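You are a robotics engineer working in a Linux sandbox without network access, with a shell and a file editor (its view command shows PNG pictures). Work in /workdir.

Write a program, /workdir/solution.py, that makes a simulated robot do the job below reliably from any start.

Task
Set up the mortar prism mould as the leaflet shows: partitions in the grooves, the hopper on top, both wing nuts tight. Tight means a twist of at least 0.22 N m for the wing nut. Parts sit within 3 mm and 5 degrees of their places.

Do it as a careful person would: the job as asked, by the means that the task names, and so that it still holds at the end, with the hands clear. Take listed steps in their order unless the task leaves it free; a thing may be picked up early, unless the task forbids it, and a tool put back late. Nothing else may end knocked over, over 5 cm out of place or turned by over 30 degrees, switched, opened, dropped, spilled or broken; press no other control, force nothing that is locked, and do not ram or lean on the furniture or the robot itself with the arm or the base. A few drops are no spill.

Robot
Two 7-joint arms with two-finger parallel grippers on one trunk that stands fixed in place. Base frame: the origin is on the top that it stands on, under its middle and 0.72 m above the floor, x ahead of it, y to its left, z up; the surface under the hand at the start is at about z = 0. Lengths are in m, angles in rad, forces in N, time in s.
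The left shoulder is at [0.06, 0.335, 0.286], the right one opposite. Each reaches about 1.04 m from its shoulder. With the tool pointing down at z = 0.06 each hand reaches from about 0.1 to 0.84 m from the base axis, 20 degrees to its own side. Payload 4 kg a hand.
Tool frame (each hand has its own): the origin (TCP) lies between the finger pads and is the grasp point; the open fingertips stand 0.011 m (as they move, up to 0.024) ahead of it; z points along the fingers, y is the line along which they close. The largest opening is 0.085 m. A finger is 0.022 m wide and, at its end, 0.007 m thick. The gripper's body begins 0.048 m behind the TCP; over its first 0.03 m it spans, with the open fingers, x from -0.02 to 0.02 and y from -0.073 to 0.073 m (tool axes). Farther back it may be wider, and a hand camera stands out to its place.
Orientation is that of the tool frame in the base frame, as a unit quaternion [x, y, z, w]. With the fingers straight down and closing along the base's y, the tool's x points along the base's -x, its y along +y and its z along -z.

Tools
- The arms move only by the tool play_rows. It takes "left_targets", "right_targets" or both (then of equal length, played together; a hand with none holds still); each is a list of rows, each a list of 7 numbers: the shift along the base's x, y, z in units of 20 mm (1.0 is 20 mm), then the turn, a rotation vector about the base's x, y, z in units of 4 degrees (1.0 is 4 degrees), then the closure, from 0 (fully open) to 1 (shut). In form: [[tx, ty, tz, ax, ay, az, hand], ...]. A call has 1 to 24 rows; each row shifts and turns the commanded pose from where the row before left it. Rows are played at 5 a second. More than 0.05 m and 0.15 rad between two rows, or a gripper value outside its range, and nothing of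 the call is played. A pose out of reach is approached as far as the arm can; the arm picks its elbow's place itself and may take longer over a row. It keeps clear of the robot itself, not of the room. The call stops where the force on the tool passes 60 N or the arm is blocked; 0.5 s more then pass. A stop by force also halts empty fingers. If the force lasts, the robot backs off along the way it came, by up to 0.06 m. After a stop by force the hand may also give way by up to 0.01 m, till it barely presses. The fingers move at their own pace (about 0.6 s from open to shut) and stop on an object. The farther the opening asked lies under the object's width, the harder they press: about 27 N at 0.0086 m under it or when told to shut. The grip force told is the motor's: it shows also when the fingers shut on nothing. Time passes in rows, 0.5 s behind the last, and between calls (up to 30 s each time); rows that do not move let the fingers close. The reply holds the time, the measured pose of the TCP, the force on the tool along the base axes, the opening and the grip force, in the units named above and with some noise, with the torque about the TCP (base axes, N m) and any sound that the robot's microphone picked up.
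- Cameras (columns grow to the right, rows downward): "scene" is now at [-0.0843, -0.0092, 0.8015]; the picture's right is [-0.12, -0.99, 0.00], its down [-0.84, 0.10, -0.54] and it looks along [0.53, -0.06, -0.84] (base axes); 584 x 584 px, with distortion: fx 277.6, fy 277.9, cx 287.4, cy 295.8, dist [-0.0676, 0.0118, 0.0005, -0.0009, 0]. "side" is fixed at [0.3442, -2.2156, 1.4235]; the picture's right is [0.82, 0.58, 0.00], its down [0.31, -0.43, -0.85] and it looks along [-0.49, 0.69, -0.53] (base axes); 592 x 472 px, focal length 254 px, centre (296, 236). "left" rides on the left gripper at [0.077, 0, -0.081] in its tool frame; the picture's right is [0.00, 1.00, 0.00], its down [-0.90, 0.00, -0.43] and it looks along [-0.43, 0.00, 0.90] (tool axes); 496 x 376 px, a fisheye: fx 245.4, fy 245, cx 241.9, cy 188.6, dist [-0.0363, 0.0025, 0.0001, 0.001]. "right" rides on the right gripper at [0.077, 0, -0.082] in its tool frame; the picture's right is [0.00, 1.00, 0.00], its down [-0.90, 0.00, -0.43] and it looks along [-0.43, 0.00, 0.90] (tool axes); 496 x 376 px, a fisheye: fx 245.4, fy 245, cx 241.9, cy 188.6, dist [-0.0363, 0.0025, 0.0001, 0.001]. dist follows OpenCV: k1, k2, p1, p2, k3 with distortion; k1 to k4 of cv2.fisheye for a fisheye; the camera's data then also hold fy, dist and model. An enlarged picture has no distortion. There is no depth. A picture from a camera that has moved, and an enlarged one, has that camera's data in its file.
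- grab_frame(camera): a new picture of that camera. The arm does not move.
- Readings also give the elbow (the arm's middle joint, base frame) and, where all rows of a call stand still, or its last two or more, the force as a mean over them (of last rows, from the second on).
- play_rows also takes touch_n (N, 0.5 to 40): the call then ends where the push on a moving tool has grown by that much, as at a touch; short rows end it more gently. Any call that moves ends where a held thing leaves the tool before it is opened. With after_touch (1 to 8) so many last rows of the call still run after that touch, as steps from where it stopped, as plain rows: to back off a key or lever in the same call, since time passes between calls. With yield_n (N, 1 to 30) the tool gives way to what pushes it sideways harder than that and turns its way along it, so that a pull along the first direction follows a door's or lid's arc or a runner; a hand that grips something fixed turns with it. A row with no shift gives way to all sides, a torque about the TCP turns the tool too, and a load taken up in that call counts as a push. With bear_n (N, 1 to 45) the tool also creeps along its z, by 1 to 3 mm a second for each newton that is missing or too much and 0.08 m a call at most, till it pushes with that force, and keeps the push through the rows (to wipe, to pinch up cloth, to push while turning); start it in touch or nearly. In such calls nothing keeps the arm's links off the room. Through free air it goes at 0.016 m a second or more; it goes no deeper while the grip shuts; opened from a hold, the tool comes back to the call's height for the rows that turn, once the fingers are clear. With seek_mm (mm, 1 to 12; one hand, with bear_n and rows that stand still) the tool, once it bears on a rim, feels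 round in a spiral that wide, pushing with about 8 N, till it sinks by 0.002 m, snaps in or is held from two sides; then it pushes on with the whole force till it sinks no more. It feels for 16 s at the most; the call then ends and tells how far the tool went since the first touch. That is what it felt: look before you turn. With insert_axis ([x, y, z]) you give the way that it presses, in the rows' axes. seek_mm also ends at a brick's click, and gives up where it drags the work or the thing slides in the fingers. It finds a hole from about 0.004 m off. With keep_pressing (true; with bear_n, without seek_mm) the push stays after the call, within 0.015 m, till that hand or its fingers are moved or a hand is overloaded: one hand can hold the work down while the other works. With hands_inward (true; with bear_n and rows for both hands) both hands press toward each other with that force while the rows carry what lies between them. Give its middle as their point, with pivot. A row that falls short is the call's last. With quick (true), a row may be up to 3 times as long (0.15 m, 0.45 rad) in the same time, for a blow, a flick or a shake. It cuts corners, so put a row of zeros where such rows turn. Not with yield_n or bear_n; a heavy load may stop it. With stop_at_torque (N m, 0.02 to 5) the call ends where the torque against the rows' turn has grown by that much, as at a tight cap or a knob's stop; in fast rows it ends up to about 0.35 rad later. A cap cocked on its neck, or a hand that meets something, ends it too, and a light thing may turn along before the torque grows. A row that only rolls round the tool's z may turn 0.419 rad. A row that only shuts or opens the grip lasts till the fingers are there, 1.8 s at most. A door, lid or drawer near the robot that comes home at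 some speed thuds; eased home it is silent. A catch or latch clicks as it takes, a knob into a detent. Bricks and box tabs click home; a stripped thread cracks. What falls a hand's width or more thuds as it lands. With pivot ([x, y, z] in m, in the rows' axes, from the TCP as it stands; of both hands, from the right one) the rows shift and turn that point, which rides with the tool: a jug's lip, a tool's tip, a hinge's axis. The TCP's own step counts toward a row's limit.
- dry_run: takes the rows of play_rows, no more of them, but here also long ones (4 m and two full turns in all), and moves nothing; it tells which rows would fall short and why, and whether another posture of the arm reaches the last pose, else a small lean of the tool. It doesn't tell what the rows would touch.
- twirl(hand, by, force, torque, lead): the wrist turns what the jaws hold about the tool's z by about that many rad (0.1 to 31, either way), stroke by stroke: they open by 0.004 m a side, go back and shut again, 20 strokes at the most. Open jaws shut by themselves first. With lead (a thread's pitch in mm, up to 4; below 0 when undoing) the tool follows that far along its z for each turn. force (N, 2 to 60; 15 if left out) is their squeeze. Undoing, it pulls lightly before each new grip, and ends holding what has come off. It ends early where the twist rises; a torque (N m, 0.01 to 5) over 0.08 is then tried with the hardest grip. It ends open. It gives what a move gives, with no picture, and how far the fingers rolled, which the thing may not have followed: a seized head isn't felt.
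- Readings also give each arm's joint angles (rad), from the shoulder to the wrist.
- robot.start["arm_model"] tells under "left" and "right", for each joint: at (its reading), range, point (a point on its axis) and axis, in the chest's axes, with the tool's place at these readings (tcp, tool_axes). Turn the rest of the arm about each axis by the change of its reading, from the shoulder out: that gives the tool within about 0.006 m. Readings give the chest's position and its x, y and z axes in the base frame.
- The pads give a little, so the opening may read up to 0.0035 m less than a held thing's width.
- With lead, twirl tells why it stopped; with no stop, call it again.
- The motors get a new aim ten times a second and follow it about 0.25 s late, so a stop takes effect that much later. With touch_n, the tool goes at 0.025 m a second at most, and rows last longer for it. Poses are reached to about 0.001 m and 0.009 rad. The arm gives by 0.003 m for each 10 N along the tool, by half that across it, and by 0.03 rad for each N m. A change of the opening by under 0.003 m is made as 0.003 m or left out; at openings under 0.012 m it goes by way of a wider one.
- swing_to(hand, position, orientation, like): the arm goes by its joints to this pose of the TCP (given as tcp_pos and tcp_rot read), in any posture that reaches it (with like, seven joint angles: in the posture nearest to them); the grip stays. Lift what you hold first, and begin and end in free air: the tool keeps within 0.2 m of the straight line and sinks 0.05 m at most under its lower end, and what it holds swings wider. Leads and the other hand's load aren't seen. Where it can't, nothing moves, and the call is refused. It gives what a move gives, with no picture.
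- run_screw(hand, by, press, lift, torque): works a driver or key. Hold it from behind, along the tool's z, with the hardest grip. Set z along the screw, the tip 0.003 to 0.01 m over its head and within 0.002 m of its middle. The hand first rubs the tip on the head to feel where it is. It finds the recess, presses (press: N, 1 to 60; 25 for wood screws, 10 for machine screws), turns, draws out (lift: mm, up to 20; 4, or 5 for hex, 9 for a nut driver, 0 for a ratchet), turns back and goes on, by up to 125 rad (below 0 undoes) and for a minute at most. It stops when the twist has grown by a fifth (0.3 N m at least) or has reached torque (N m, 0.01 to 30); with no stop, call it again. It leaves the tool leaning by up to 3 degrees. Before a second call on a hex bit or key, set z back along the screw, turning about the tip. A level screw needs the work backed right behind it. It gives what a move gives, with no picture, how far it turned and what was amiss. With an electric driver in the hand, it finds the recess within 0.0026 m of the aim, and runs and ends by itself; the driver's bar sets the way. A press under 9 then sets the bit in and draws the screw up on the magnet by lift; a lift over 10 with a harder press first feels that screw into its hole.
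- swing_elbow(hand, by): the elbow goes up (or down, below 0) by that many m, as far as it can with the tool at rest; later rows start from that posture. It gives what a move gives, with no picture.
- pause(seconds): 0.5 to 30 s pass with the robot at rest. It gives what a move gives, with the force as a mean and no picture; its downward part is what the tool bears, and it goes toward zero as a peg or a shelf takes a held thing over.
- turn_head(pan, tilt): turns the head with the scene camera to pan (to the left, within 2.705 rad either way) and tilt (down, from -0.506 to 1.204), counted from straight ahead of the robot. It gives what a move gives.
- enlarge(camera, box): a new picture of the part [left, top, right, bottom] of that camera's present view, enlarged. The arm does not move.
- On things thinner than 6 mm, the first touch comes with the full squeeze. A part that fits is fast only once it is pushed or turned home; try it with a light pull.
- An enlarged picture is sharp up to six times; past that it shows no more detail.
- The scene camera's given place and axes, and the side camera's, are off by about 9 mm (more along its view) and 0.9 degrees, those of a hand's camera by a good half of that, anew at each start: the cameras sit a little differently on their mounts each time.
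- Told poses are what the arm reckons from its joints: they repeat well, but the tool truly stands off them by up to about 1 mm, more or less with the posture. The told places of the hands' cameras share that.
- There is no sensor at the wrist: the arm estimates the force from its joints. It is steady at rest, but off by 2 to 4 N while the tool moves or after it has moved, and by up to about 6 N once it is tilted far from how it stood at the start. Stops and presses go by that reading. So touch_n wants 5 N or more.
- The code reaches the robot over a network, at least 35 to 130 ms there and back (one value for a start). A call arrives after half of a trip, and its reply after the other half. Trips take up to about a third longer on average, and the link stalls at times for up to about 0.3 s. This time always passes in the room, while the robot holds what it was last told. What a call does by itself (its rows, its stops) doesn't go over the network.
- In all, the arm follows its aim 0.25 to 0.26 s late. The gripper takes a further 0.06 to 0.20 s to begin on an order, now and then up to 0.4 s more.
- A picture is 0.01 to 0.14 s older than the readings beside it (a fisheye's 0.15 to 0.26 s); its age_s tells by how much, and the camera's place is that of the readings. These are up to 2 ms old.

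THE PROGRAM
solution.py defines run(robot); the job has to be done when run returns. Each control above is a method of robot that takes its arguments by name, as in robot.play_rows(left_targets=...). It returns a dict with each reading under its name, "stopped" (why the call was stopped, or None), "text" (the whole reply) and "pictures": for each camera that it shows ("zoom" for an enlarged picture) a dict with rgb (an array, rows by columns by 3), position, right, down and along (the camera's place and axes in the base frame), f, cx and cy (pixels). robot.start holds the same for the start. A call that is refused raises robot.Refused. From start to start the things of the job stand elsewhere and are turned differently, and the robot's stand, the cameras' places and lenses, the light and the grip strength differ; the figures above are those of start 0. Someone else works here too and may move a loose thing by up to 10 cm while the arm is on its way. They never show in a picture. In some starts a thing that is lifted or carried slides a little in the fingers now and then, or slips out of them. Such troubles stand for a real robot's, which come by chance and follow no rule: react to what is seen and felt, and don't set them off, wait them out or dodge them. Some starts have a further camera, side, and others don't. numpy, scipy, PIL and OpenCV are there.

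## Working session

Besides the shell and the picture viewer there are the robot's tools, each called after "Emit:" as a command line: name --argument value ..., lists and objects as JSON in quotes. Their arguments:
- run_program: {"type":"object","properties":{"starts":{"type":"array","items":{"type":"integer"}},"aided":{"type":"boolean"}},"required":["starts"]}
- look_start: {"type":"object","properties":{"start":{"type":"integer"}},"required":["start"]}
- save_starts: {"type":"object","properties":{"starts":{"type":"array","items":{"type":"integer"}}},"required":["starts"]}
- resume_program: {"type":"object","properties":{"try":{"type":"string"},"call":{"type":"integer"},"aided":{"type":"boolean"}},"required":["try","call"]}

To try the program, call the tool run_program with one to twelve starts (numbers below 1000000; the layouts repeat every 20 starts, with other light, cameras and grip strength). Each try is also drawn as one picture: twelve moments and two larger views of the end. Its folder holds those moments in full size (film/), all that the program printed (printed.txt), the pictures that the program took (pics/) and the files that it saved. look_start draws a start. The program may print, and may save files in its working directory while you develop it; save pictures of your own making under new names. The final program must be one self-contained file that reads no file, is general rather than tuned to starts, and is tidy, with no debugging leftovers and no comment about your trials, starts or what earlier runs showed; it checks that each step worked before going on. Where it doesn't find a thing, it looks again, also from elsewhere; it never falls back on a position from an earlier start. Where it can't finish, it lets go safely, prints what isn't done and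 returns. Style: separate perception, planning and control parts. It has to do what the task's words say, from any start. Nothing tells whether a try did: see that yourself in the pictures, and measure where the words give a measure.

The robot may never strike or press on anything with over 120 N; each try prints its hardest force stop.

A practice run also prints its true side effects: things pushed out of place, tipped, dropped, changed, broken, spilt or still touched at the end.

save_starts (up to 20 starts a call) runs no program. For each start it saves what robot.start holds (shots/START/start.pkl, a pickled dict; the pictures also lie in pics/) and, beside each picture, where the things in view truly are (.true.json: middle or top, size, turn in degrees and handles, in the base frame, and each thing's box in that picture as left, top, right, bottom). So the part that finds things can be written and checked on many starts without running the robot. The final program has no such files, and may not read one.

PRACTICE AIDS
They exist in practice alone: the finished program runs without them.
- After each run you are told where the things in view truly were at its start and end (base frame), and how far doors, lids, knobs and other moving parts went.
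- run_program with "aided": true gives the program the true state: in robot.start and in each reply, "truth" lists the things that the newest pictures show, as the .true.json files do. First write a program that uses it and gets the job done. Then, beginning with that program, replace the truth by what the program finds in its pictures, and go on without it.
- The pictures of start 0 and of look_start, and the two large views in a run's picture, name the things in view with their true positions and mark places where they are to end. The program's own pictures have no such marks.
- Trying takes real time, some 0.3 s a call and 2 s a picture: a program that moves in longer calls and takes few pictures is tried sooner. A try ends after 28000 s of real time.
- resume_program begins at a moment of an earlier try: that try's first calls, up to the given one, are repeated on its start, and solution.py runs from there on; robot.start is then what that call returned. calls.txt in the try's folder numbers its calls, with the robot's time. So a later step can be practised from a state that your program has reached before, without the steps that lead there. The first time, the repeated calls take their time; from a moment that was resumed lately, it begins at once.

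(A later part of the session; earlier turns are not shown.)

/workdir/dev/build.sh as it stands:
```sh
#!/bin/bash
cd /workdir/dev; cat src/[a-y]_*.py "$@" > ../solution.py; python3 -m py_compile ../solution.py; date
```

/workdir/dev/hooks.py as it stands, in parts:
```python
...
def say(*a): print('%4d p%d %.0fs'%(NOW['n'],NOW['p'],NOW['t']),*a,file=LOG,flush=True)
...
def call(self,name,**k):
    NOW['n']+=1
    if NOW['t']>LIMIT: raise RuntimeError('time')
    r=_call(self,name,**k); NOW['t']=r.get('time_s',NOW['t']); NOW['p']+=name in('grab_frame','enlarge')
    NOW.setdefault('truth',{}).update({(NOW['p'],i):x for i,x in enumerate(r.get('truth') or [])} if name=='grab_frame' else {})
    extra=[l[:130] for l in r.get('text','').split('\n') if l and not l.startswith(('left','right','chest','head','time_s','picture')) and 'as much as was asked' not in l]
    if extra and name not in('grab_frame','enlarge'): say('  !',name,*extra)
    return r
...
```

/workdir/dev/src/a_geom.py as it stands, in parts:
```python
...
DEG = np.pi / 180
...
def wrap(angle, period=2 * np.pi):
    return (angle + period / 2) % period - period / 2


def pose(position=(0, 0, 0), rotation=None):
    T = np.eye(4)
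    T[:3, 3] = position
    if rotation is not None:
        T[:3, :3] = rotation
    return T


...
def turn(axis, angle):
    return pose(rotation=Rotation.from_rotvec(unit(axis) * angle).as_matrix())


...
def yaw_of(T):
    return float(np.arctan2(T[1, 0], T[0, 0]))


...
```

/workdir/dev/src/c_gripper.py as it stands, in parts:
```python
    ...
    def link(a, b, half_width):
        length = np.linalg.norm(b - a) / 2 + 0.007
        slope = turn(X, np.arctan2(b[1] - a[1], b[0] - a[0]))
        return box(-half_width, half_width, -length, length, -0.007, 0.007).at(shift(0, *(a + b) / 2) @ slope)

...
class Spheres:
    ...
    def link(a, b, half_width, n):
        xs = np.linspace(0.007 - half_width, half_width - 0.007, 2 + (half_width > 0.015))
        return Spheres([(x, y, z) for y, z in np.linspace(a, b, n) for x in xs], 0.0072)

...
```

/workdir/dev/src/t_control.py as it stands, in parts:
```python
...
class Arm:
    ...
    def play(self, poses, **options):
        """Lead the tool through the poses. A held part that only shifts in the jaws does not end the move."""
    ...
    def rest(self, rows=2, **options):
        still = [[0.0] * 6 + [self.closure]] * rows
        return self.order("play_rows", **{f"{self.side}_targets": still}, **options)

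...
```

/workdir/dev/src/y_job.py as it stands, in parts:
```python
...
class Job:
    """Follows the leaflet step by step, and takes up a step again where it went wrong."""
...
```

```bash
cd /workdir/dev && cat ../runs/043_start2/log.txt | cut -c1-190
```

```text
 377 p0 0s ----
 383 p1 533s  see wing nut upright (0.4967 -0.2095 0.0100) -6 s0.89 was [  -1.     2.4   -0.     0.    -0.  -177.1]
 383 p1 533s PLAN right slot pitch0 roll0 bite10 open34 c2.0
 388 p1 540s   grasp w=0.0180 29.0
 394 p2 548s   held [ 0.9 -0.3  0.  -0.1 -0.7  0.2] 0.96 145
 397 p3 550s   held [-0.1  0.   0.2  0.2 -0.2  0.1] 0.97 143
 397 p3 550s   mould [ 0.1 -0.1  0.5 -0.1  0.2  0.1] 
 399 p3 552s   lowered [-0.3 -0.1 -0.1  0.3  0.2  0. ] [-0.2 -1.6  1.1]
 400 p3 561s started [0.3332 0.0365 0.1177] 0.018 [ 0.6 -3.  -3.5] [0.36, -0.13, -0.06]
 401 p4 561s      truth [([0.333, 0.036, 0.103], -85.0, 0)] [0.3332 0.0365 0.1177]
 406 p5 565s   mould [ 0.2  0.   0.2 -0.   0.1 -0.1] 
 406 p5 565s   misfit wing nut [-0.0499  0.3064 -0.8022] 0.2
 406 p5 565s   seated? wing nut 0.93 145
 411 p5 576s   swing left [0.3313 0.0363 0.1998] [ 0.3  0.4 -0.7  1.8  0.3  1.   0.4]
 414 p6 578s   mould [-0.   0.1  0.1 -0.   0.1 -0.2] 
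 414 p6 578s   misfit wing nut [-0.2482  0.0879 -0.81  ] 0.3
 414 p6 578s   seated? wing nut 0.92 137
 419 p6 587s stroke [0.3327 0.0359 0.1108] 180 0.018 [ 2.8 -3.4  0.2] [0.01, 0.02, -0.01]
 420 p7 587s      truth [([0.333, 0.036, 0.103], 96.0, 0)] [0.3327 0.0359 0.1108]
 425 p7 597s stroke [0.3329 0.0369 0.1109] 180 0.018 [-0.9  1.   0.4] [0.23, 0.05, 0.17]
 426 p8 597s      truth [([0.333, 0.036, 0.102], -83.0, 0)] [0.3329 0.0369 0.1109]
 430 p8 605s   ! play_rows stopped in row 4 (left hand): the torque grew by the amount asked; the commanded pose is now the measured one
 431 p8 606s stroke [0.3324 0.0358 0.1106] 31 0.018 [ 0.9 -1.   0.7] [0.1, 0.19, 0.06]
 432 p9 606s      truth [([0.333, 0.036, 0.102], -113.0, 0)] [0.3324 0.0358 0.1106]
 434 p9 613s stroke [0.3323 0.036  0.1103] 99 0.018 [-0.9 -1.  -1.3] [0.03, 0.08, 0.05]
 435 p10 613s      truth [([0.333, 0.036, 0.102], 178.0, 0)] [0.3323 0.036  0.1103]
 436 p10 616s   ! play_rows stopped in row 9 (left hand): the torque grew by the amount asked; the commanded pose is now the measured one
 437 p10 617s stroke [0.3324 0.0362 0.1103] 120 0.018 [-0.4 -1.3 -1.3] [0.27, 0.02, 0.12]
 438 p11 617s      truth [([0.333, 0.036, 0.102], 158.0, 0)] [0.3324 0.0362 0.1103]
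 440 p11 623s stroke [0.3327 0.0364 0.1101] 180 0.018 [-0.9 -1.2  0.4] [0.28, -0.13, 0.11]
 441 p12 623s      truth [([0.333, 0.036, 0.101], 98.0, 0)] [0.3327 0.0364 0.1101]
 445 p12 631s   ! play_rows stopped in row 4 (left hand): the torque grew by the amount asked; the commanded pose is now the measured one
 446 p12 632s stroke [0.3327 0.0358 0.1111] 30 0.018 [-0.6 -2.3 -0.5] [0.36, -0.05, -0.14]
 447 p13 632s      truth [([0.333, 0.036, 0.101], 69.0, 0)] [0.3327 0.0358 0.1111]
 448 p13 633s   ! play_rows stopped in row 4 (left hand): the torque grew by the amount asked; the commanded pose is now the measured one
 449 p13 634s stroke [0.3327 0.0358 0.1111] 35 0.018 [-0.6 -0.5  0.5] [0.16, 0.04, 0.04]
 450 p14 634s      truth [([0.333, 0.036, 0.101], 64.0, 0)] [0.3327 0.0358 0.1111]
 452 p14 643s stroke [0.3327 0.0359 0.1108] 103 0.018 [-0.8 -1.   0.3] [0.03, 0.09, 0.07]
 453 p15 643s      truth [([0.333, 0.036, 0.101], -2.0, 0)] [0.3327 0.0359 0.1108]
 455 p15 650s stroke [0.3327 0.0361 0.1108] 171 0.0177 [0.9 0.  0.4] [-0.18, 0.28, 0.02]
 456 p16 650s      truth [([0.333, 0.036, 0.101], -70.0, 0)] [0.3327 0.0361 0.1108]
 458 p16 653s stroke [0.3326 0.0361 0.1107] 180 0.0177 [-0.4 -0.5 -0.7] [0.04, -0.03, 0.02]
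 459 p17 653s      truth [([0.333, 0.036, 0.101], -79.0, 0)] [0.3326 0.0361 0.1107]
 464 p17 663s stroke [0.3325 0.0362 0.1105] 180 0.0165 [ 1.7 -1.7 -0.2] [0.28, -0.17, 0.01]
 465 p18 663s      truth [([0.333, 0.036, 0.1], 117.0, 0)] [0.3325 0.0362 0.1105]
 470 p18 673s stroke [0.3326 0.0366 0.1115] 180 0.0168 [0.8 0.7 0.4] [0.29, 0.13, 0.07]
 471 p19 673s      truth [([0.333, 0.036, 0.1], -63.0, 0)] [0.3326 0.0366 0.1115]
 475 p19 682s   ! play_rows stopped in row 10 (left hand): the torque grew by the amount asked; the commanded pose is now the measured one
 476 p19 683s stroke [0.333  0.036  0.1114] 121 0.0165 [ 0.8 -2.8  0.5] [0.46, 0.09, -0.04]
 477 p20 683s      truth [([0.333, 0.036, 0.099], 176.0, 0)] [0.333  0.036  0.1114]
 478 p20 686s   ! play_rows stopped in row 14 (left hand): the torque grew by the amount asked; the commanded pose is now the measured one
 479 p20 688s stroke [0.3328 0.0359 0.1113] 157 0.0165 [-1.4 -1.7 -0.7] [0.12, -0.21, 0.15]
 480 p21 688s      truth [([0.333, 0.036, 0.099], 140.0, 0)] [0.3328 0.0359 0.1113]
 482 p21 691s stroke [0.3327 0.0359 0.1113] 180 0.0165 [-0.9 -0.3 -0.3] [0.07, 0.04, 0.08]
 483 p22 691s      truth [([0.333, 0.036, 0.099], 117.0, 0)] [0.3327 0.0359 0.1113]
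 488 p22 703s stroke [0.3326 0.0359 0.1117] 180 0.0168 [2.8 1.3 0.6] [-0.1, 0.34, 0.0]
 489 p23 703s      truth [([0.333, 0.036, 0.098], -62.0, 0)] [0.3326 0.0359 0.1117]
 494 p23 713s stroke [0.3324 0.0363 0.1113] 180 0.0168 [-0.9  0.   0.7] [0.02, -0.14, -0.05]
 495 p24 713s      truth [([0.333, 0.036, 0.098], 117.0, 0)] [0.3324 0.0363 0.1113]
 500 p24 723s stroke [0.3323 0.0365 0.1115] 180 0.0168 [-1.4  1.9 -0.8] [0.16, -0.25, 0.02]
 501 p25 723s      truth [([0.333, 0.036, 0.097], -62.0, 0)] [0.3323 0.0365 0.1115]
 505 p25 733s   ! play_rows stopped in row 11 (left hand): the torque grew by the amount asked; the commanded pose is now the measured one
 506 p25 734s stroke [0.3327 0.0361 0.1108] 143 0.0168 [ 0.1 -2.   0.3] [0.25, -0.04, 0.04]
 507 p26 734s      truth [([0.333, 0.036, 0.097], 154.0, 0)] [0.3327 0.0361 0.1108]
 509 p26 739s stroke [0.3327 0.0362 0.1107] 180 0.0168 [-2.  -2.2  0. ] [0.3, -0.18, 0.0]
 510 p27 739s      truth [([0.333, 0.036, 0.097], 118.0, 0)] [0.3327 0.0362 0.1107]
 514 p27 746s   ! play_rows stopped in row 5 (left hand): the torque grew by the amount asked; the commanded pose is now the measured one
 515 p27 748s stroke [0.3325 0.0358 0.1114] 44 0.0168 [ 0.5 -1.2 -1.4] [0.27, -0.09, 0.01]
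 516 p28 748s      truth [([0.333, 0.036, 0.096], 73.0, 0)] [0.3325 0.0358 0.1114]
 517 p28 749s   ! play_rows stopped in row 3 (left hand): the torque grew by the amount asked; the commanded pose is now the measured one
 518 p28 750s stroke [0.3325 0.0359 0.1113] 49 0.0168 [-1.1 -0.8  0.9] [0.26, -0.02, 0.12]
 519 p29 750s      truth [([0.333, 0.036, 0.096], 68.0, 0)] [0.3325 0.0359 0.1113]
 521 p29 757s stroke [0.3323 0.0361 0.1111] 116 0.0168 [-1.3 -1.  -1.2] [-0.09, 0.07, -0.1]
 522 p30 757s      truth [([0.333, 0.036, 0.096], 1.0, 0)] [0.3323 0.0361 0.1111]
 523 p30 759s   ! play_rows stopped in row 4 (left hand): the torque grew by the amount asked; the commanded pose is now the measured one
 524 p30 761s stroke [0.3324 0.036  0.1111] 123 0.0168 [ 0.1 -1.7  0.1] [0.25, 0.11, -0.04]
 525 p31 761s      truth [([0.333, 0.036, 0.096], -6.0, 0)] [0.3324 0.036  0.1111]
 526 p31 762s   ! play_rows stopped in row 3 (left hand): the torque grew by the amount asked; the commanded pose is now the measured one
 527 p31 763s stroke [0.3324 0.0361 0.1111] 128 0.0168 [-0.5 -1.7 -0.7] [0.29, 0.06, 0.05]
 528 p32 763s      truth [([0.333, 0.036, 0.096], -11.0, 0)] [0.3324 0.0361 0.1111]
 530 p32 769s stroke [0.3326 0.0362 0.111 ] 180 0.0168 [ 0.5 -0.3 -0.8] [0.06, 0.08, -0.05]
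 531 p33 769s      truth [([0.333, 0.036, 0.096], -62.0, 0)] [0.3326 0.0362 0.111 ]
 535 p33 776s   ! play_rows stopped in row 4 (left hand): the torque grew by the amount asked; the commanded pose is now the measured one
 536 p33 778s stroke [0.3328 0.0359 0.1114] 12 0.0168 [-0.3  0.4  1.3] [0.03, 0.05, 0.04]
 537 p34 778s      truth [([0.333, 0.036, 0.096], -75.0, 0)] [0.3328 0.0359 0.1114]
 538 p34 779s   ! play_rows stopped in row 3 (left hand): the torque grew by the amount asked; the commanded pose is now the measured one
 539 p34 780s stroke [0.3328 0.0359 0.1114] 16 0.0168 [-0.8  0.2 -0.5] [-0.05, 0.04, 0.05]
 540 p35 780s      truth [([0.333, 0.036, 0.096], -79.0, 0)] [0.3328 0.0359 0.1114]
 541 p35 781s   ! play_rows stopped in row 3 (left hand): the torque grew by the amount asked; the commanded pose is now the measured one
 542 p35 782s stroke [0.3328 0.0359 0.1114] 19 0.0168 [ 0.5 -1.5 -0.5] [0.15, 0.08, 0.0]
 543 p36 782s      truth [([0.333, 0.036, 0.096], -81.0, 0)] [0.3328 0.0359 0.1114]
 544 p36 784s   ! play_rows stopped in row 7 (left hand): the torque grew by the amount asked; the commanded pose is now the measured one
 545 p36 785s stroke [0.3327 0.036  0.1113] 32 0.0168 [-1.1 -3.1 -1.1] [0.39, -0.09, 0.04]
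 546 p37 785s      truth [([0.333, 0.036, 0.096], -95.0, 0)] [0.3327 0.036  0.1113]
 547 p37 790s   ! play_rows stopped in row 18 (left hand): the torque grew by the amount asked; the commanded pose is now the measured one
 548 p37 791s stroke [0.3327 0.0361 0.1111] 75 0.0171 [-0.9 -0.5  0.1] [-0.02, -0.18, -0.03]
 549 p38 791s      truth [([0.333, 0.036, 0.096], -134.0, 0)] [0.3327 0.0361 0.1111]
 550 p38 792s   ! play_rows stopped in row 2 (left hand): the torque grew by the amount asked; the commanded pose is now the measured one
 551 p38 793s stroke [0.3327 0.0361 0.1111] 76 0.0171 [-1.7 -1.1  0.7] [0.04, -0.21, 0.07]
 552 p39 793s      truth [([0.333, 0.036, 0.096], -134.0, 0)] [0.3327 0.0361 0.1111]
 553 p39 794s   ! play_rows stopped in row 2 (left hand): the torque grew by the amount asked; the commanded pose is now the measured one
 554 p39 796s stroke [0.3327 0.0361 0.1111] 76 0.0171 [-0.8 -1.   1.1] [0.04, -0.19, 0.1]
 555 p40 796s      truth [([0.333, 0.036, 0.096], -134.0, 0)] [0.3327 0.0361 0.1111]
 556 p40 797s   ! play_rows stopped in row 3 (left hand): the torque grew by the amount asked; the commanded pose is now the measured one
 557 p40 798s stroke [0.3327 0.0361 0.1111] 76 0.0171 [-0.5 -1.  -2.2] [0.12, 0.08, 0.12]
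 558 p41 798s      truth [([0.333, 0.036, 0.096], -133.0, 0)] [0.3327 0.0361 0.1111]
 559 p41 799s   ! play_rows stopped in row 2 (left hand): the torque grew by the amount asked; the commanded pose is now the measured one
 560 p41 800s stroke [0.3328 0.0361 0.1111] 77 0.0171 [-1.2 -1.5 -0.1] [0.24, 0.03, 0.1]
 561 p42 800s      truth [([0.333, 0.036, 0.096], -134.0, 0)] [0.3328 0.0361 0.1111]
 562 p42 801s   ! play_rows stopped in row 2 (left hand): the torque grew by the amount asked; the commanded pose is now the measured one
 563 p42 802s stroke [0.3327 0.0361 0.1111] 77 0.0171 [-1.5 -1.1  1.5] [0.14, 0.05, 0.08]
 564 p43 802s      truth [([0.333, 0.036, 0.096], -134.0, 0)] [0.3327 0.0361 0.1111]
 565 p43 803s   ! play_rows stopped in row 2 (left hand): the torque grew by the amount asked; the commanded pose is now the measured one
 566 p43 804s stroke [0.3327 0.0361 0.1111] 77 0.0171 [-1.4 -0.6 -0.1] [0.06, 0.06, -0.07]
 567 p44 804s      truth [([0.333, 0.036, 0.096], -134.0, 0)] [0.3327 0.0361 0.1111]
 568 p44 805s   ! play_rows stopped in row 2 (left hand): the torque grew by the amount asked; the commanded pose is now the measured one
 569 p44 806s stroke [0.3328 0.0361 0.1111] 77 0.0171 [-1.8 -0.7 -0.4] [0.06, -0.12, 0.04]
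 570 p45 806s      truth [([0.333, 0.036, 0.096], -134.0, 0)] [0.3328 0.0361 0.1111]
 571 p45 807s   ! play_rows stopped in row 2 (left hand): the torque grew by the amount asked; the commanded pose is now the measured one
 572 p45 808s stroke [0.3328 0.0362 0.1111] 77 0.0171 [-0.8 -2.1  0.2] [0.37, 0.02, 0.13]
 573 p46 808s      truth [([0.333, 0.036, 0.096], -134.0, 0)] [0.3328 0.0362 0.1111]
 574 p46 810s   ! play_rows stopped in row 2 (left hand): the torque grew by the amount asked; the commanded pose is now the measured one
 575 p46 811s stroke [0.3329 0.0362 0.1111] 77 0.0171 [-0.7 -2.  -0.1] [0.24, -0.05, 0.06]
 576 p47 811s      truth [([0.333, 0.036, 0.096], -134.0, 0)] [0.3329 0.0362 0.1111]
 577 p47 812s   ! play_rows stopped in row 2 (left hand): the torque grew by the amount asked; the commanded pose is now the measured one
 578 p47 813s stroke [0.3329 0.0362 0.1111] 77 0.0171 [-0.8 -1.1 -0.9] [0.14, -0.09, 0.01]
 579 p48 813s      truth [([0.333, 0.036, 0.096], -134.0, 0)] [0.3329 0.0362 0.1111]
 580 p48 814s   ! play_rows stopped in row 2 (left hand): the torque grew by the amount asked; the commanded pose is now the measured one
 581 p48 815s stroke [0.3329 0.0362 0.1111] 77 0.0171 [-1.  -0.4  0.8] [0.06, 0.02, 0.05]
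 582 p49 815s      truth [([0.333, 0.036, 0.096], -134.0, 0)] [0.3329 0.0362 0.1111]
 583 p49 816s   ! play_rows stopped in row 2 (left hand): the torque grew by the amount asked; the commanded pose is now the measured one
 584 p49 817s stroke [0.3329 0.0362 0.1111] 77 0.0171 [-0.8 -1.5  0.1] [0.2, 0.18, -0.04]
 585 p50 817s      truth [([0.333, 0.036, 0.096], -133.0, 0)] [0.3329 0.0362 0.1111]
 586 p50 818s   ! play_rows stopped in row 2 (left hand): the torque grew by the amount asked; the commanded pose is now the measured one
 587 p50 819s stroke [0.3329 0.0362 0.1111] 77 0.0171 [-0.9 -0.2 -0.2] [0.02, 0.12, -0.02]
 588 p51 819s      truth [([0.333, 0.036, 0.096], -134.0, 0)] [0.3329 0.0362 0.1111]
 589 p51 820s   ! play_rows stopped in row 2 (left hand): the torque grew by the amount asked; the commanded pose is now the measured one
 590 p51 822s stroke [0.3329 0.0362 0.1111] 77 0.0171 [-0.7 -1.3 -0.5] [0.15, 0.06, -0.13]
 591 p52 822s      truth [([0.333, 0.036, 0.096], -134.0, 0)] [0.3329 0.0362 0.1111]
 592 p52 823s   ! play_rows stopped in row 2 (left hand): the torque grew by the amount asked; the commanded pose is now the measured one
 593 p52 824s stroke [0.3329 0.0362 0.1111] 77 0.0171 [-1.7 -0.8 -0.4] [0.12, -0.18, -0.03]
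 594 p53 824s      truth [([0.333, 0.036, 0.096], -134.0, 0)] [0.3329 0.0362 0.1111]
 595 p53 825s   ! play_rows stopped in row 2 (left hand): the torque grew by the amount asked; the commanded pose is now the measured one
 596 p53 826s stroke [0.3329 0.0362 0.1111] 77 0.0171 [ 0.1 -1.3 -0.8] [0.21, 0.07, 0.03]
 597 p54 826s      truth [([0.333, 0.036, 0.096], -134.0, 0)] [0.3329 0.0362 0.1111]
 598 p54 827s   ! play_rows stopped in row 2 (left hand): the torque grew by the amount asked; the commanded pose is now the measured one
 599 p54 828s stroke [0.3329 0.0362 0.1111] 77 0.0171 [-0.4 -1.6 -0.7] [0.31, -0.11, 0.03]
 600 p55 828s      truth [([0.333, 0.036, 0.096], -134.0, 0)] [0.3329 0.0362 0.1111]
 601 p55 829s   ! play_rows stopped in row 2 (left hand): the torque grew by the amount asked; the commanded pose is now the measured one
 602 p55 830s stroke [0.3329 0.0362 0.1111] 77 0.0171 [-0.2 -0.9 -0.8] [0.09, 0.02, -0.03]
 603 p56 830s      truth [([0.333, 0.036, 0.096], -134.0, 0)] [0.3329 0.0362 0.1111]
 604 p56 831s   ! play_rows stopped in row 2 (left hand): the torque grew by the amount asked; the commanded pose is now the measured one
 605 p56 832s stroke [0.3329 0.0362 0.1111] 77 0.0171 [-0.5  0.3 -0.5] [-0.14, -0.01, 0.0]
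 606 p57 832s      truth [([0.333, 0.036, 0.096], -134.0, 0)] [0.3329 0.0362 0.1111]
 607 p57 833s   ! play_rows stopped in row 2 (left hand): the torque grew by the amount asked; the commanded pose is now the measured one
 608 p57 834s stroke [0.3329 0.0362 0.1111] 77 0.0171 [-0.7 -2.3  0.4] [0.29, -0.08, 0.11]
< truncated lines 157-399 >
....23]
 852 p139 1008s      truth [([0.333, 0.036, 0.096], -134.0, 0)] [0.3328 0.036  0.1109]
 853 p139 1009s   ! play_rows stopped in row 2 (left hand): the torque grew by the amount asked; the commanded pose is now the measured one
 854 p139 1010s stroke [0.3328 0.036  0.1109] 77 0.0171 [-0.4  0.7 -1.9] [0.01, 0.05, 0.13]
 855 p140 1010s      truth [([0.333, 0.036, 0.096], -134.0, 0)] [0.3328 0.036  0.1109]
 856 p140 1011s   ! play_rows stopped in row 2 (left hand): the torque grew by the amount asked; the commanded pose is now the measured one
 857 p140 1012s stroke [0.3328 0.0361 0.1109] 77 0.0171 [ 0.5  0.2 -0.4] [0.12, 0.26, 0.16]
 858 p141 1012s      truth [([0.333, 0.036, 0.096], -134.0, 0)] [0.3328 0.0361 0.1109]
 859 p141 1013s   ! play_rows stopped in row 2 (left hand): the torque grew by the amount asked; the commanded pose is now the measured one
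 860 p141 1015s stroke [0.3328 0.0361 0.1109] 77 0.0171 [-1.4 -1.8 -0.5] [0.29, -0.12, 0.1]
 861 p142 1015s      truth [([0.333, 0.036, 0.096], -134.0, 0)] [0.3328 0.0361 0.1109]
 862 p142 1016s   ! play_rows stopped in row 2 (left hand): the torque grew by the amount asked; the commanded pose is now the measured one
 863 p142 1017s stroke [0.3328 0.036  0.1109] 77 0.0171 [-1.5 -0.6 -0.5] [0.07, -0.01, 0.23]
 864 p143 1017s      truth [([0.333, 0.036, 0.096], -134.0, 0)] [0.3328 0.036  0.1109]
 865 p143 1018s   ! play_rows stopped in row 2 (left hand): the torque grew by the amount asked; the commanded pose is now the measured one
 866 p143 1019s stroke [0.3328 0.036  0.1109] 77 0.0171 [-1.6 -0.1  0.9] [0.01, -0.06, 0.23]
 867 p144 1019s      truth [([0.333, 0.036, 0.096], -134.0, 0)] [0.3328 0.036  0.1109]
 868 p144 1020s   ! play_rows stopped in row 2 (left hand): the torque grew by the amount asked; the commanded pose is now the measured one
 869 p144 1021s stroke [0.3328 0.036  0.1109] 77 0.0171 [-0.8  0.   0.3] [-0.14, 0.05, 0.09]
 870 p145 1021s      truth [([0.333, 0.036, 0.096], -134.0, 0)] [0.3328 0.036  0.1109]
 871 p145 1022s   ! play_rows stopped in row 2 (left hand): the torque grew by the amount asked; the commanded pose is now the measured one
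 872 p145 1023s stroke [0.3328 0.036  0.1109] 77 0.0171 [-0.3 -1.5 -0.3] [0.17, 0.02, 0.24]
 873 p146 1023s      truth [([0.333, 0.036, 0.096], -133.0, 0)] [0.3328 0.036  0.1109]
 874 p146 1024s   ! play_rows stopped in row 2 (left hand): the torque grew by the amount asked; the commanded pose is now the measured one
 875 p146 1025s stroke [0.3328 0.036  0.1108] 77 0.0171 [-1.3 -1.3 -0.3] [0.24, -0.03, 0.23]
 876 p147 1025s      truth [([0.333, 0.036, 0.096], -134.0, 0)] [0.3328 0.036  0.1108]
 877 p147 1026s   ! play_rows stopped in row 2 (left hand): the torque grew by the amount asked; the commanded pose is now the measured one
 878 p147 1028s stroke [0.3328 0.036  0.1108] 78 0.0171 [-1.9 -1.7  0.8] [0.17, -0.08, 0.26]
 879 p148 1028s      truth [([0.333, 0.036, 0.096], -134.0, 0)] [0.3328 0.036  0.1108]
 880 p148 1029s   ! play_rows stopped in row 2 (left hand): the torque grew by the amount asked; the commanded pose is now the measured one
 881 p148 1030s stroke [0.3328 0.0361 0.1108] 78 0.0171 [-0.8 -1.3 -0.2] [0.2, 0.13, 0.31]
 882 p149 1030s      truth [([0.333, 0.036, 0.096], -134.0, 0)] [0.3328 0.0361 0.1108]
 883 p149 1031s   ! play_rows stopped in row 2 (left hand): the torque grew by the amount asked; the commanded pose is now the measured one
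 884 p149 1032s stroke [0.3328 0.0361 0.1108] 78 0.0171 [-2.2 -1.5 -0.4] [0.28, -0.13, 0.31]
 885 p150 1032s      truth [([0.333, 0.036, 0.096], -134.0, 0)] [0.3328 0.0361 0.1108]
 886 p150 1033s   ! play_rows stopped in row 2 (left hand): the torque grew by the amount asked; the commanded pose is now the measured one
 887 p150 1034s stroke [0.3328 0.0361 0.1108] 77 0.0171 [-1.3 -0.4 -0.3] [0.18, -0.18, 0.32]
 888 p151 1034s      truth [([0.333, 0.036, 0.096], -134.0, 0)] [0.3328 0.0361 0.1108]
 889 p151 1035s   ! play_rows stopped in row 2 (left hand): the torque grew by the amount asked; the commanded pose is now the measured one
 890 p151 1036s stroke [0.3328 0.0361 0.1108] 77 0.0171 [-1.8 -1.3 -0.1] [0.26, -0.24, 0.24]
 891 p152 1036s      truth [([0.333, 0.036, 0.096], -134.0, 0)] [0.3328 0.0361 0.1108]
 892 p152 1037s   ! play_rows stopped in row 2 (left hand): the torque grew by the amount asked; the commanded pose is now the measured one
 893 p152 1038s stroke [0.3328 0.0361 0.1108] 77 0.0171 [-0.3 -1.4  0.8] [0.29, 0.03, 0.16]
 894 p153 1038s      truth [([0.333, 0.036, 0.096], -134.0, 0)] [0.3328 0.0361 0.1108]
 895 p153 1039s   ! play_rows stopped in row 2 (left hand): the torque grew by the amount asked; the commanded pose is now the measured one
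 896 p153 1040s stroke [0.3328 0.0361 0.1108] 77 0.0171 [-2.  -1.4 -0.4] [0.18, -0.22, 0.15]
 897 p154 1040s      truth [([0.333, 0.036, 0.096], -134.0, 0)] [0.3328 0.0361 0.1108]
 898 p154 1041s   ! play_rows stopped in row 2 (left hand): the torque grew by the amount asked; the commanded pose is now the measured one
 899 p154 1043s stroke [0.3328 0.0361 0.1108] 77 0.0171 [-1.5 -0.3 -0.3] [0.12, -0.14, 0.12]
 900 p155 1043s      truth [([0.333, 0.036, 0.096], -133.0, 0)] [0.3328 0.0361 0.1108]
 901 p155 1044s   ! play_rows stopped in row 2 (left hand): the torque grew by the amount asked; the commanded pose is now the measured one
 902 p155 1045s stroke [0.3328 0.0361 0.1108] 77 0.0171 [-0.4 -1.6  0. ] [0.42, 0.03, 0.21]
 903 p156 1045s      truth [([0.333, 0.036, 0.096], -134.0, 0)] [0.3328 0.0361 0.1108]
 904 p156 1046s   ! play_rows stopped in row 2 (left hand): the torque grew by the amount asked; the commanded pose is now the measured one
 905 p156 1047s stroke [0.3328 0.0361 0.1108] 77 0.0171 [-1.9 -1.6  1.1] [0.27, -0.18, 0.2]
 906 p157 1047s      truth [([0.333, 0.036, 0.096], -134.0, 0)] [0.3328 0.0361 0.1108]
 907 p157 1048s   ! play_rows stopped in row 2 (left hand): the torque grew by the amount asked; the commanded pose is now the measured one
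 908 p157 1049s stroke [0.3328 0.0361 0.1108] 77 0.0171 [-1.  -0.1 -0.4] [0.15, 0.01, 0.25]
 909 p158 1049s      truth [([0.333, 0.036, 0.096], -134.0, 0)] [0.3328 0.0361 0.1108]
 910 p158 1050s   ! play_rows stopped in row 2 (left hand): the torque grew by the amount asked; the commanded pose is now the measured one
 911 p158 1051s stroke [0.3328 0.0361 0.1108] 77 0.0171 [-1.5 -1.8 -1. ] [0.32, -0.12, 0.09]
 912 p159 1051s      truth [([0.333, 0.036, 0.096], -134.0, 0)] [0.3328 0.0361 0.1108]
 913 p159 1052s   ! play_rows stopped in row 2 (left hand): the torque grew by the amount asked; the commanded pose is now the measured one
 914 p159 1053s stroke [0.3328 0.0361 0.1108] 77 0.0171 [ 0.2 -0.8  0.3] [0.11, 0.15, 0.19]
 915 p160 1053s      truth [([0.333, 0.036, 0.096], -133.0, 0)] [0.3328 0.0361 0.1108]
 916 p160 1054s   ! play_rows stopped in row 2 (left hand): the torque grew by the amount asked; the commanded pose is now the measured one
 917 p160 1055s stroke [0.3328 0.0361 0.1108] 77 0.0171 [-1.2 -0.6 -1.1] [0.12, -0.04, 0.19]
 918 p161 1055s      truth [([0.333, 0.036, 0.096], -133.0, 0)] [0.3328 0.0361 0.1108]
 919 p161 1056s   ! play_rows stopped in row 2 (left hand): the torque grew by the amount asked; the commanded pose is now the measured one
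 920 p161 1058s stroke [0.3328 0.0361 0.1108] 77 0.0171 [-0.9 -2.  -0.4] [0.32, 0.02, 0.13]
 921 p162 1058s      truth [([0.333, 0.036, 0.096], -134.0, 0)] [0.3328 0.0361 0.1108]
 922 p162 1058s   ! play_rows stopped in row 2 (left hand): the torque grew by the amount asked; the commanded pose is now the measured one
 923 p162 1060s stroke [0.3328 0.0361 0.1108] 77 0.0171 [-1.2 -0.6  0.7] [0.17, -0.12, 0.09]
 924 p163 1060s      truth [([0.333, 0.036, 0.096], -134.0, 0)] [0.3328 0.0361 0.1108]
 925 p163 1061s   ! play_rows stopped in row 2 (left hand): the torque grew by the amount asked; the commanded pose is now the measured one
 926 p163 1062s stroke [0.3328 0.036  0.1108] 77 0.0171 [-1.5  0.2 -1.1] [0.08, -0.12, 0.22]
 927 p164 1062s      truth [([0.333, 0.036, 0.096], -134.0, 0)] [0.3328 0.036  0.1108]
 928 p164 1063s   ! play_rows stopped in row 2 (left hand): the torque grew by the amount asked; the commanded pose is now the measured one
 929 p164 1064s stroke [0.3328 0.0361 0.1108] 77 0.0171 [-0.1 -0.7 -0.3] [0.17, 0.04, 0.26]
 930 p165 1064s      truth [([0.333, 0.036, 0.096], -134.0, 0)] [0.3328 0.0361 0.1108]
 931 p165 1065s   ! play_rows stopped in row 2 (left hand): the torque grew by the amount asked; the commanded pose is now the measured one
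 932 p165 1066s stroke [0.3328 0.0361 0.1108] 77 0.0171 [-1.8 -0.2 -0.3] [0.06, -0.15, 0.28]
 933 p166 1066s      truth [([0.333, 0.036, 0.096], -133.0, 0)] [0.3328 0.0361 0.1108]
 934 p166 1067s   ! play_rows stopped in row 2 (left hand): the torque grew by the amount asked; the commanded pose is now the measured one
 935 p166 1068s stroke [0.3328 0.0361 0.1108] 77 0.0171 [-1.9 -0.9 -0.4] [0.18, -0.09, 0.14]
 936 p167 1068s      truth [([0.333, 0.036, 0.096], -133.0, 0)] [0.3328 0.0361 0.1108]
 937 p167 1069s   ! play_rows stopped in row 2 (left hand): the torque grew by the amount asked; the commanded pose is now the measured one
 938 p167 1070s stroke [0.3329 0.0361 0.1108] 77 0.0171 [-0.6 -1.  -0.3] [0.17, -0.08, 0.25]
 939 p168 1070s      truth [([0.333, 0.036, 0.096], -134.0, 0)] [0.3329 0.0361 0.1108]
 940 p168 1071s   ! play_rows stopped in row 2 (left hand): the torque grew by the amount asked; the commanded pose is now the measured one
 941 p168 1072s stroke [0.3329 0.0361 0.1108] 77 0.0171 [ 0.1 -1.4 -0.6] [0.29, 0.07, 0.15]
 942 p169 1072s      truth [([0.333, 0.036, 0.096], -134.0, 0)] [0.3329 0.0361 0.1108]
 943 p169 1073s   ! play_rows stopped in row 2 (left hand): the torque grew by the amount asked; the commanded pose is now the measured one
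 944 p169 1074s stroke [0.3328 0.0361 0.1108] 77 0.0171 [-1.3 -1.   0.1] [0.28, -0.1, 0.23]
 945 p170 1074s      truth [([0.333, 0.036, 0.096], -133.0, 0)] [0.3328 0.0361 0.1108]
 946 p170 1076s   ! play_rows stopped in row 2 (left hand): the torque grew by the amount asked; the commanded pose is now the measured one
 947 p170 1077s stroke [0.3328 0.0361 0.1108] 77 0.0171 [-0.5 -1.5  0.1] [0.32, 0.01, 0.34]
 948 p171 1077s      truth [([0.333, 0.036, 0.096], -134.0, 0)] [0.3328 0.0361 0.1108]
 949 p171 1078s   ! play_rows stopped in row 2 (left hand): the torque grew by the amount asked; the commanded pose is now the measured one
 950 p171 1079s stroke [0.3328 0.0361 0.1108] 77 0.0171 [-3.  -0.4 -1.6] [0.14, -0.3, 0.2]
 951 p172 1079s      truth [([0.333, 0.036, 0.096], -133.0, 0)] [0.3328 0.0361 0.1108]
 952 p172 1080s   ! play_rows stopped in row 2 (left hand): the torque grew by the amount asked; the commanded pose is now the measured one
 953 p172 1081s stroke [0.3328 0.0361 0.1107] 77 0.0171 [-0.7 -0.9 -0.1] [0.19, -0.16, 0.18]
 954 p173 1081s      truth [([0.333, 0.036, 0.096], -133.0, 0)] [0.3328 0.0361 0.1107]
 955 p173 1082s   ! play_rows stopped in row 2 (left hand): the torque grew by the amount asked; the commanded pose is now the measured one
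 956 p173 1083s stroke [0.3328 0.0361 0.1107] 77 0.0171 [ 0.1 -0.3  0. ] [0.08, 0.01, 0.27]
 957 p174 1083s      truth [([0.333, 0.036, 0.096], -134.0, 0)] [0.3328 0.0361 0.1107]
 958 p174 1084s   ! play_rows stopped in row 2 (left hand): the torque grew by the amount asked; the commanded pose is now the measured one
 959 p174 1085s stroke [0.3328 0.0361 0.1107] 77 0.0171 [-1.8 -0.2 -0.4] [0.11, -0.2, 0.16]
 960 p175 1085s      truth [([0.333, 0.036, 0.096], -134.0, 0)] [0.3328 0.0361 0.1107]
 961 p175 1086s   ! play_rows stopped in row 2 (left hand): the torque grew by the amount asked; the commanded pose is now the measured one
 962 p175 1087s stroke [0.3328 0.0361 0.1107] 78 0.0171 [-0.9  0.3  2. ] [0.08, -0.12, 0.29]
 963 p176 1087s      truth [([0.333, 0.036, 0.096], -134.0, 0)] [0.3328 0.0361 0.1107]
 964 p176 1088s   ! play_rows stopped in row 2 (left hand): the torque grew by the amount asked; the commanded pose is now the measured one
 965 p176 1090s stroke [0.3328 0.0361 0.1107] 77 0.0171 [-0.4 -1.1 -0.1] [0.3, -0.01, 0.16]
 966 p177 1090s      truth [([0.333, 0.036, 0.096], -134.0, 0)] [0.3328 0.0361 0.1107]
 967 p177 1090s   ! play_rows stopped in row 2 (left hand): the torque grew by the amount asked; the commanded pose is now the measured one
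 968 p177 1092s stroke [0.3328 0.0361 0.1107] 77 0.0171 [-2.6 -0.7  0.4] [0.26, -0.41, 0.21]
 969 p178 1092s      truth [([0.333, 0.036, 0.096], -134.0, 0)] [0.3328 0.0361 0.1107]
 970 p178 1093s   ! play_rows stopped in row 2 (left hand): the torque grew by the amount asked; the commanded pose is now the measured one
 971 p178 1094s stroke [0.3328 0.0361 0.1107] 77 0.0171 [-0.8 -0.1  0.7] [0.1, -0.07, 0.29]
 972 p179 1094s      truth [([0.333, 0.036, 0.096], -134.0, 0)] [0.3328 0.0361 0.1107]
 973 p179 1095s   ! play_rows stopped in row 2 (left hand): the torque grew by the amount asked; the commanded pose is now the measured one
 974 p179 1096s stroke [0.3328 0.0361 0.1107] 77 0.0171 [-1.6 -0.2 -0.4] [0.07, -0.14, 0.04]
 975 p180 1096s      truth [([0.333, 0.036, 0.096], -134.0, 0)] [0.3328 0.0361 0.1107]
 976 p180 1097s   ! play_rows stopped in row 2 (left hand): the torque grew by the amount asked; the commanded pose is now the measured one
 977 p180 1098s stroke [0.3328 0.0361 0.1107] 77 0.0171 [0.2 0.6 0.5] [-0.03, 0.11, -0.02]
 978 p181 1098s      truth [([0.333, 0.036, 0.096], -134.0, 0)] [0.3328 0.0361 0.1107]
 979 p181 1099s   ! play_rows stopped in row 2 (left hand): the torque grew by the amount asked; the commanded pose is now the measured one
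 980 p181 1100s stroke [0.3328 0.0361 0.1107] 77 0.0171 [-0.6  0.   0.2] [0.12, 0.05, -0.04]
 981 p181 1100s Traceback (most recent call last):
  File "solution.py", line 2536, in run
    _run(robot); say('END')
    ~~~~^^^^^^^
  File "solution.py", line 2446, in run
    Job(robot).run()
    ~~~~~~~~~~~~~~^^
  File "solution.py", line 2551, in jrun
    self.advance()
    ~~~~~~~~~~~~^^
  File "solution.py", line 2419, in advance
    return self.fitter.tighten(plan)
           ~~~~~~~~~~~~~~~~~~~^^^^^^
  File "solution.py", line 2348, in tighten
    slot.tight = self.stroke(arm)
                 ~~~~~~~~~~~^^^^^
  File "solution.py", line 2544, in stroke
    r=_stroke(arm)
  File "solution.py", line 2326, in stroke
    say('stroke',arm.pose[:3,3],round(turned/DEG),arm.opening,arm.force,arm.reading('moment')); truth(self_link(arm),'nut',arm.pose)
                                                                                                ~~~~~^^^^^^^^^^^^^^^^^^^^^^^^^^^^^^^
  File "solution.py", line 2457, in truth
    t=[x for x in link.call('grab_frame',camera='scene')['truth'] if name in x['name']]
                  ~~~~~~~~~^^^^^^^^^^^^^^^^^^^^^^^^^^^^^
  File "solution.py", line 2463, in call
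    if NOW['t']>LIMIT: raise RuntimeError('time')
                       ^^^^^^^^^^^^^^^^^^^^^^^^^^
RuntimeError: time
```

```bash
cd /workdir/dev && grep -E ' (790|791)\.[0-9] s' ../runs/043_start2/calls.txt | head -5; cat > p13.py <<'E'
LIMIT=1300
def jrun(self):
    f=self.fitter; arm=f.left; arm.closure=1.0
    def tw(n=4):
        r=[]
        for i in range(n): arm.rest(1); r.append(arm.twist)
        return np.round(r,2)
    y0=yaw_of(arm.pose); say('idle',tw(8))
    for k in range(36):
        st=arm.play([arm.pose@turn(Z,.03 if k<16 else .06)]); t=tw()
        tr=[x for x in f.link.call('grab_frame',camera='scene')['truth'] if 'nut' in x['name'] and x['centre'][2]>.05]
        say('more',round(wrap(y0-yaw_of(arm.pose))/DEG,1),arm.opening,t,'%.2f'%t.mean(),[x['yaw'] for x in tr])
        if st: break
Job.run=jrun
E
./build.sh hooks.py p13.py
```

```text
550 791.1 s play_rows
551 791.1 s grab_frame
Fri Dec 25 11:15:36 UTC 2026
```

Emit:
resume_program --try "043_start2" --call 550 --aided true

```text
start 2: the program ran to its end; ended at 942 s after 227 calls; force stops 0; side effects: pm nut0 is still touched; picture: runs/044_start2/film.png
truly, at the start (base frame, m): partition plate middle [0.39, 0.392, 0.02], turned 168.0 degrees; partition plate middle [0.518, 0.228, 0.02], turned -91.0 degrees; partition plate middle [0.338, 0.23, 0.025], turned 0.0 degrees; partition plate middle [0.338, 0.186, 0.025], turned 0.0 degrees; grooved end plate middle [0.338, 0.142, 0.025], turned -90.0 degrees; grooved end plate middle [0.338, 0.098, 0.025], turned -90.0 degrees; filling hopper middle [0.352, -0.32, 0.014], turned -3.0 degrees; clamp sleeve middle [0.446, -0.208, 0.013], turned 89.0 degrees; clamp sleeve middle [0.45, -0.09, 0.013], turned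 137.0 degrees; wing nut middle [0.462, 0.064, 0.009], turned -98.0 degrees; wing nut middle [0.452, -0.025, 0.009], turned -73.0 degrees; leaflet middle [0.644, -0.101, 0.133], turned -89.0 degrees
truly, at the end (base frame, m): partition plate middle [0.409, -0.093, 0.032], turned 90.0 degrees; partition plate middle [0.358, -0.093, 0.032], turned -90.0 degrees; partition plate middle [0.258, -0.093, 0.032], turned -90.0 degrees; partition plate middle [0.308, -0.093, 0.032], turned -90.0 degrees; grooved end plate middle [0.334, -0.005, 0.032], turned 90.0 degrees; grooved end plate middle [0.333, -0.179, 0.032], turned -90.0 degrees; filling hopper middle [0.333, -0.09, 0.069], turned 90.0 degrees; clamp sleeve middle [0.332, 0.037, 0.07], turned 119.0 degrees; clamp sleeve middle [0.333, -0.22, 0.078], turned 137.0 degrees; wing nut middle [0.333, 0.036, 0.096], turned -134.0 degrees; wing nut middle [0.494, -0.128, 0.013], turned -158.0 degrees; steel roller middle [0.295, -0.555, 0.021], turned -90.0 degrees; steel roller middle [0.295, -0.617, 0.021], turned -90.0 degrees; steel roller middle [0.451, -0.555, 0.021], turned -90.0 degrees; steel roller middle [0.451, -0.617, 0.021], turned -90.0 degrees; steel roller middle [0.295, -0.679, 0.021], turned -90.0 degrees
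```

```bash
cd /workdir/dev && cat ../runs/044_start2/log.txt | cut -c1-150 | head -60
```

```text
   8 p0 798s idle [-0.03  0.    0.01  0.02  0.03  0.04  0.05  0.04]
  14 p1 801s more 1.1 0.0171 [0.17 0.16 0.14 0.17] 0.16 [-134.0]
  20 p2 805s more 2.6 0.0171 [0.35 0.34 0.34 0.33] 0.34 [-134.0]
  26 p3 809s more 4.1 0.0177 [0.7  0.72 0.65 0.68] 0.69 [-134.0]
  32 p4 814s more 5.0 0.018 [1.   0.98 0.99 0.97] 0.98 [-134.0]
  38 p5 818s more 6.3 0.0188 [1.36 1.37 1.36 1.34] 1.36 [-134.0]
  44 p6 821s more 8.0 0.0197 [1.4  1.39 1.4  1.38] 1.39 [-134.0]
  50 p7 825s more 9.6 0.0209 [1.37 1.34 1.35 1.31] 1.34 [-134.0]
  56 p8 829s more 11.3 0.0215 [1.45 1.44 1.45 1.43] 1.44 [-134.0]
  62 p9 833s more 13.2 0.0229 [1.27 1.25 1.27 1.27] 1.27 [-134.0]
  68 p10 837s more 14.3 0.0235 [1.68 1.68 1.66 1.67] 1.67 [-134.0]
  74 p11 841s more 16.0 0.0249 [1.82 1.78 1.79 1.79] 1.80 [-134.0]
  80 p12 845s more 17.3 0.0255 [1.93 1.92 1.93 1.93] 1.93 [-134.0]
  86 p13 849s more 18.8 0.0267 [2.02 2.02 2.03 2.02] 2.02 [-134.0]
  92 p14 853s more 20.3 0.0281 [2.15 2.12 2.13 2.12] 2.13 [-134.0]
  98 p15 857s more 21.7 0.0293 [2.3  2.31 2.3  2.3 ] 2.30 [-134.0]
 104 p16 861s more 23.0 0.0304 [2.58 2.58 2.58 2.57] 2.58 [-134.0]
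 110 p17 866s more 26.0 0.0336 [2.95 2.95 2.95 2.94] 2.95 [-134.0]
 116 p18 870s more 33.4 0.0275 [0.57 0.57 0.53 0.52] 0.55 [-134.0]
 122 p19 874s more 36.7 0.0281 [0.54 0.55 0.53 0.55] 0.54 [-134.0]
 128 p20 878s more 40.2 0.0281 [0.62 0.61 0.62 0.62] 0.62 [-134.0]
 134 p21 882s more 43.4 0.0287 [0.65 0.64 0.65 0.63] 0.64 [-134.0]
 140 p22 886s more 47.0 0.0293 [0.46 0.47 0.47 0.45] 0.46 [-134.0]
 146 p23 890s more 50.8 0.0293 [0.41 0.39 0.41 0.4 ] 0.40 [-134.0]
 152 p24 894s more 54.2 0.0296 [0.36 0.37 0.37 0.36] 0.36 [-134.0]
 158 p25 898s more 58.0 0.0293 [0.32 0.28 0.31 0.31] 0.31 [-134.0]
 164 p26 902s more 61.2 0.0293 [0.36 0.35 0.32 0.32] 0.34 [-134.0]
 170 p27 906s more 65.4 0.0157 [0.24 0.23 0.24 0.24] 0.24 [-134.0]
 176 p28 910s more 68.6 0.0151 [0.25 0.25 0.25 0.23] 0.24 [-134.0]
 182 p29 914s more 72.2 0.0148 [0.21 0.2  0.19 0.19] 0.20 [-134.0]
 188 p30 918s more 76.3 0.0 [-0.02 -0.02 -0.02 -0.02] -0.02 [-125.0]
 194 p31 922s more 79.4 0.0 [-0.06 -0.06 -0.06 -0.05] -0.06 [-125.0]
 200 p32 926s more 83.0 0.0 [0.06 0.07 0.08 0.08] 0.07 [-125.0]
 206 p33 930s more 86.1 0.0 [0.09 0.08 0.09 0.08] 0.09 [-125.0]
 212 p34 934s more 89.6 0.0 [ 0.01 -0.01  0.01  0.  ] 0.00 [-131.0]
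 218 p35 938s more 93.2 0.0 [0.05 0.05 0.04 0.05] 0.05 [-134.0]
 224 p36 942s more 96.5 0.0 [0.06 0.05 0.02 0.01] 0.04 [-134.0]
 224 p36 942s END
```

```bash
cd /workdir/runs && grep -l -i 'more\|twirl' */log.txt */printed.txt 2>/dev/null | tr '\n' ' '; echo; ls | tr '\n' ' '
```

```text
023_start8/log.txt 040_start2/log.txt 044_start2/log.txt 
002_start0 003_start0 004_start0 005_start0 006_start0 007_start0 008_start0 009_start0 010_start0 011_start0 012_start0 013_start0 014_start0 015_start0 016_start0 018_start0 019_start8 020_start8 021_start8 022_start8 023_start8 024_start8 025_start8 026_start8 027_start1 027_start14 027_start16 027_start9 028_start1 028_start14 028_start16 028_start9 029_start0 029_start2 029_start3 029_start4 029_start5 029_start6 029_start7 029_start8 030_start10 030_start11 030_start12 030_start13 030_start15 030_start17 030_start18 030_start19 031_start2 031_start8 032_start12 032_start2 032_start5 032_start8 033_start8 034_start8 035_start5 035_start8 036_start12 036_start2 036_start4 036_start8 037_start12 037_start2 038_start12 038_start17 038_start2 038_start7 039_start12 039_start13 039_start2 039_start8 040_start10 040_start12 040_start13 040_start14 040_start16 040_start17 040_start19 040_start2 040_start3 040_start8 041_start2 042_start2 043_start2 044_start2 
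```

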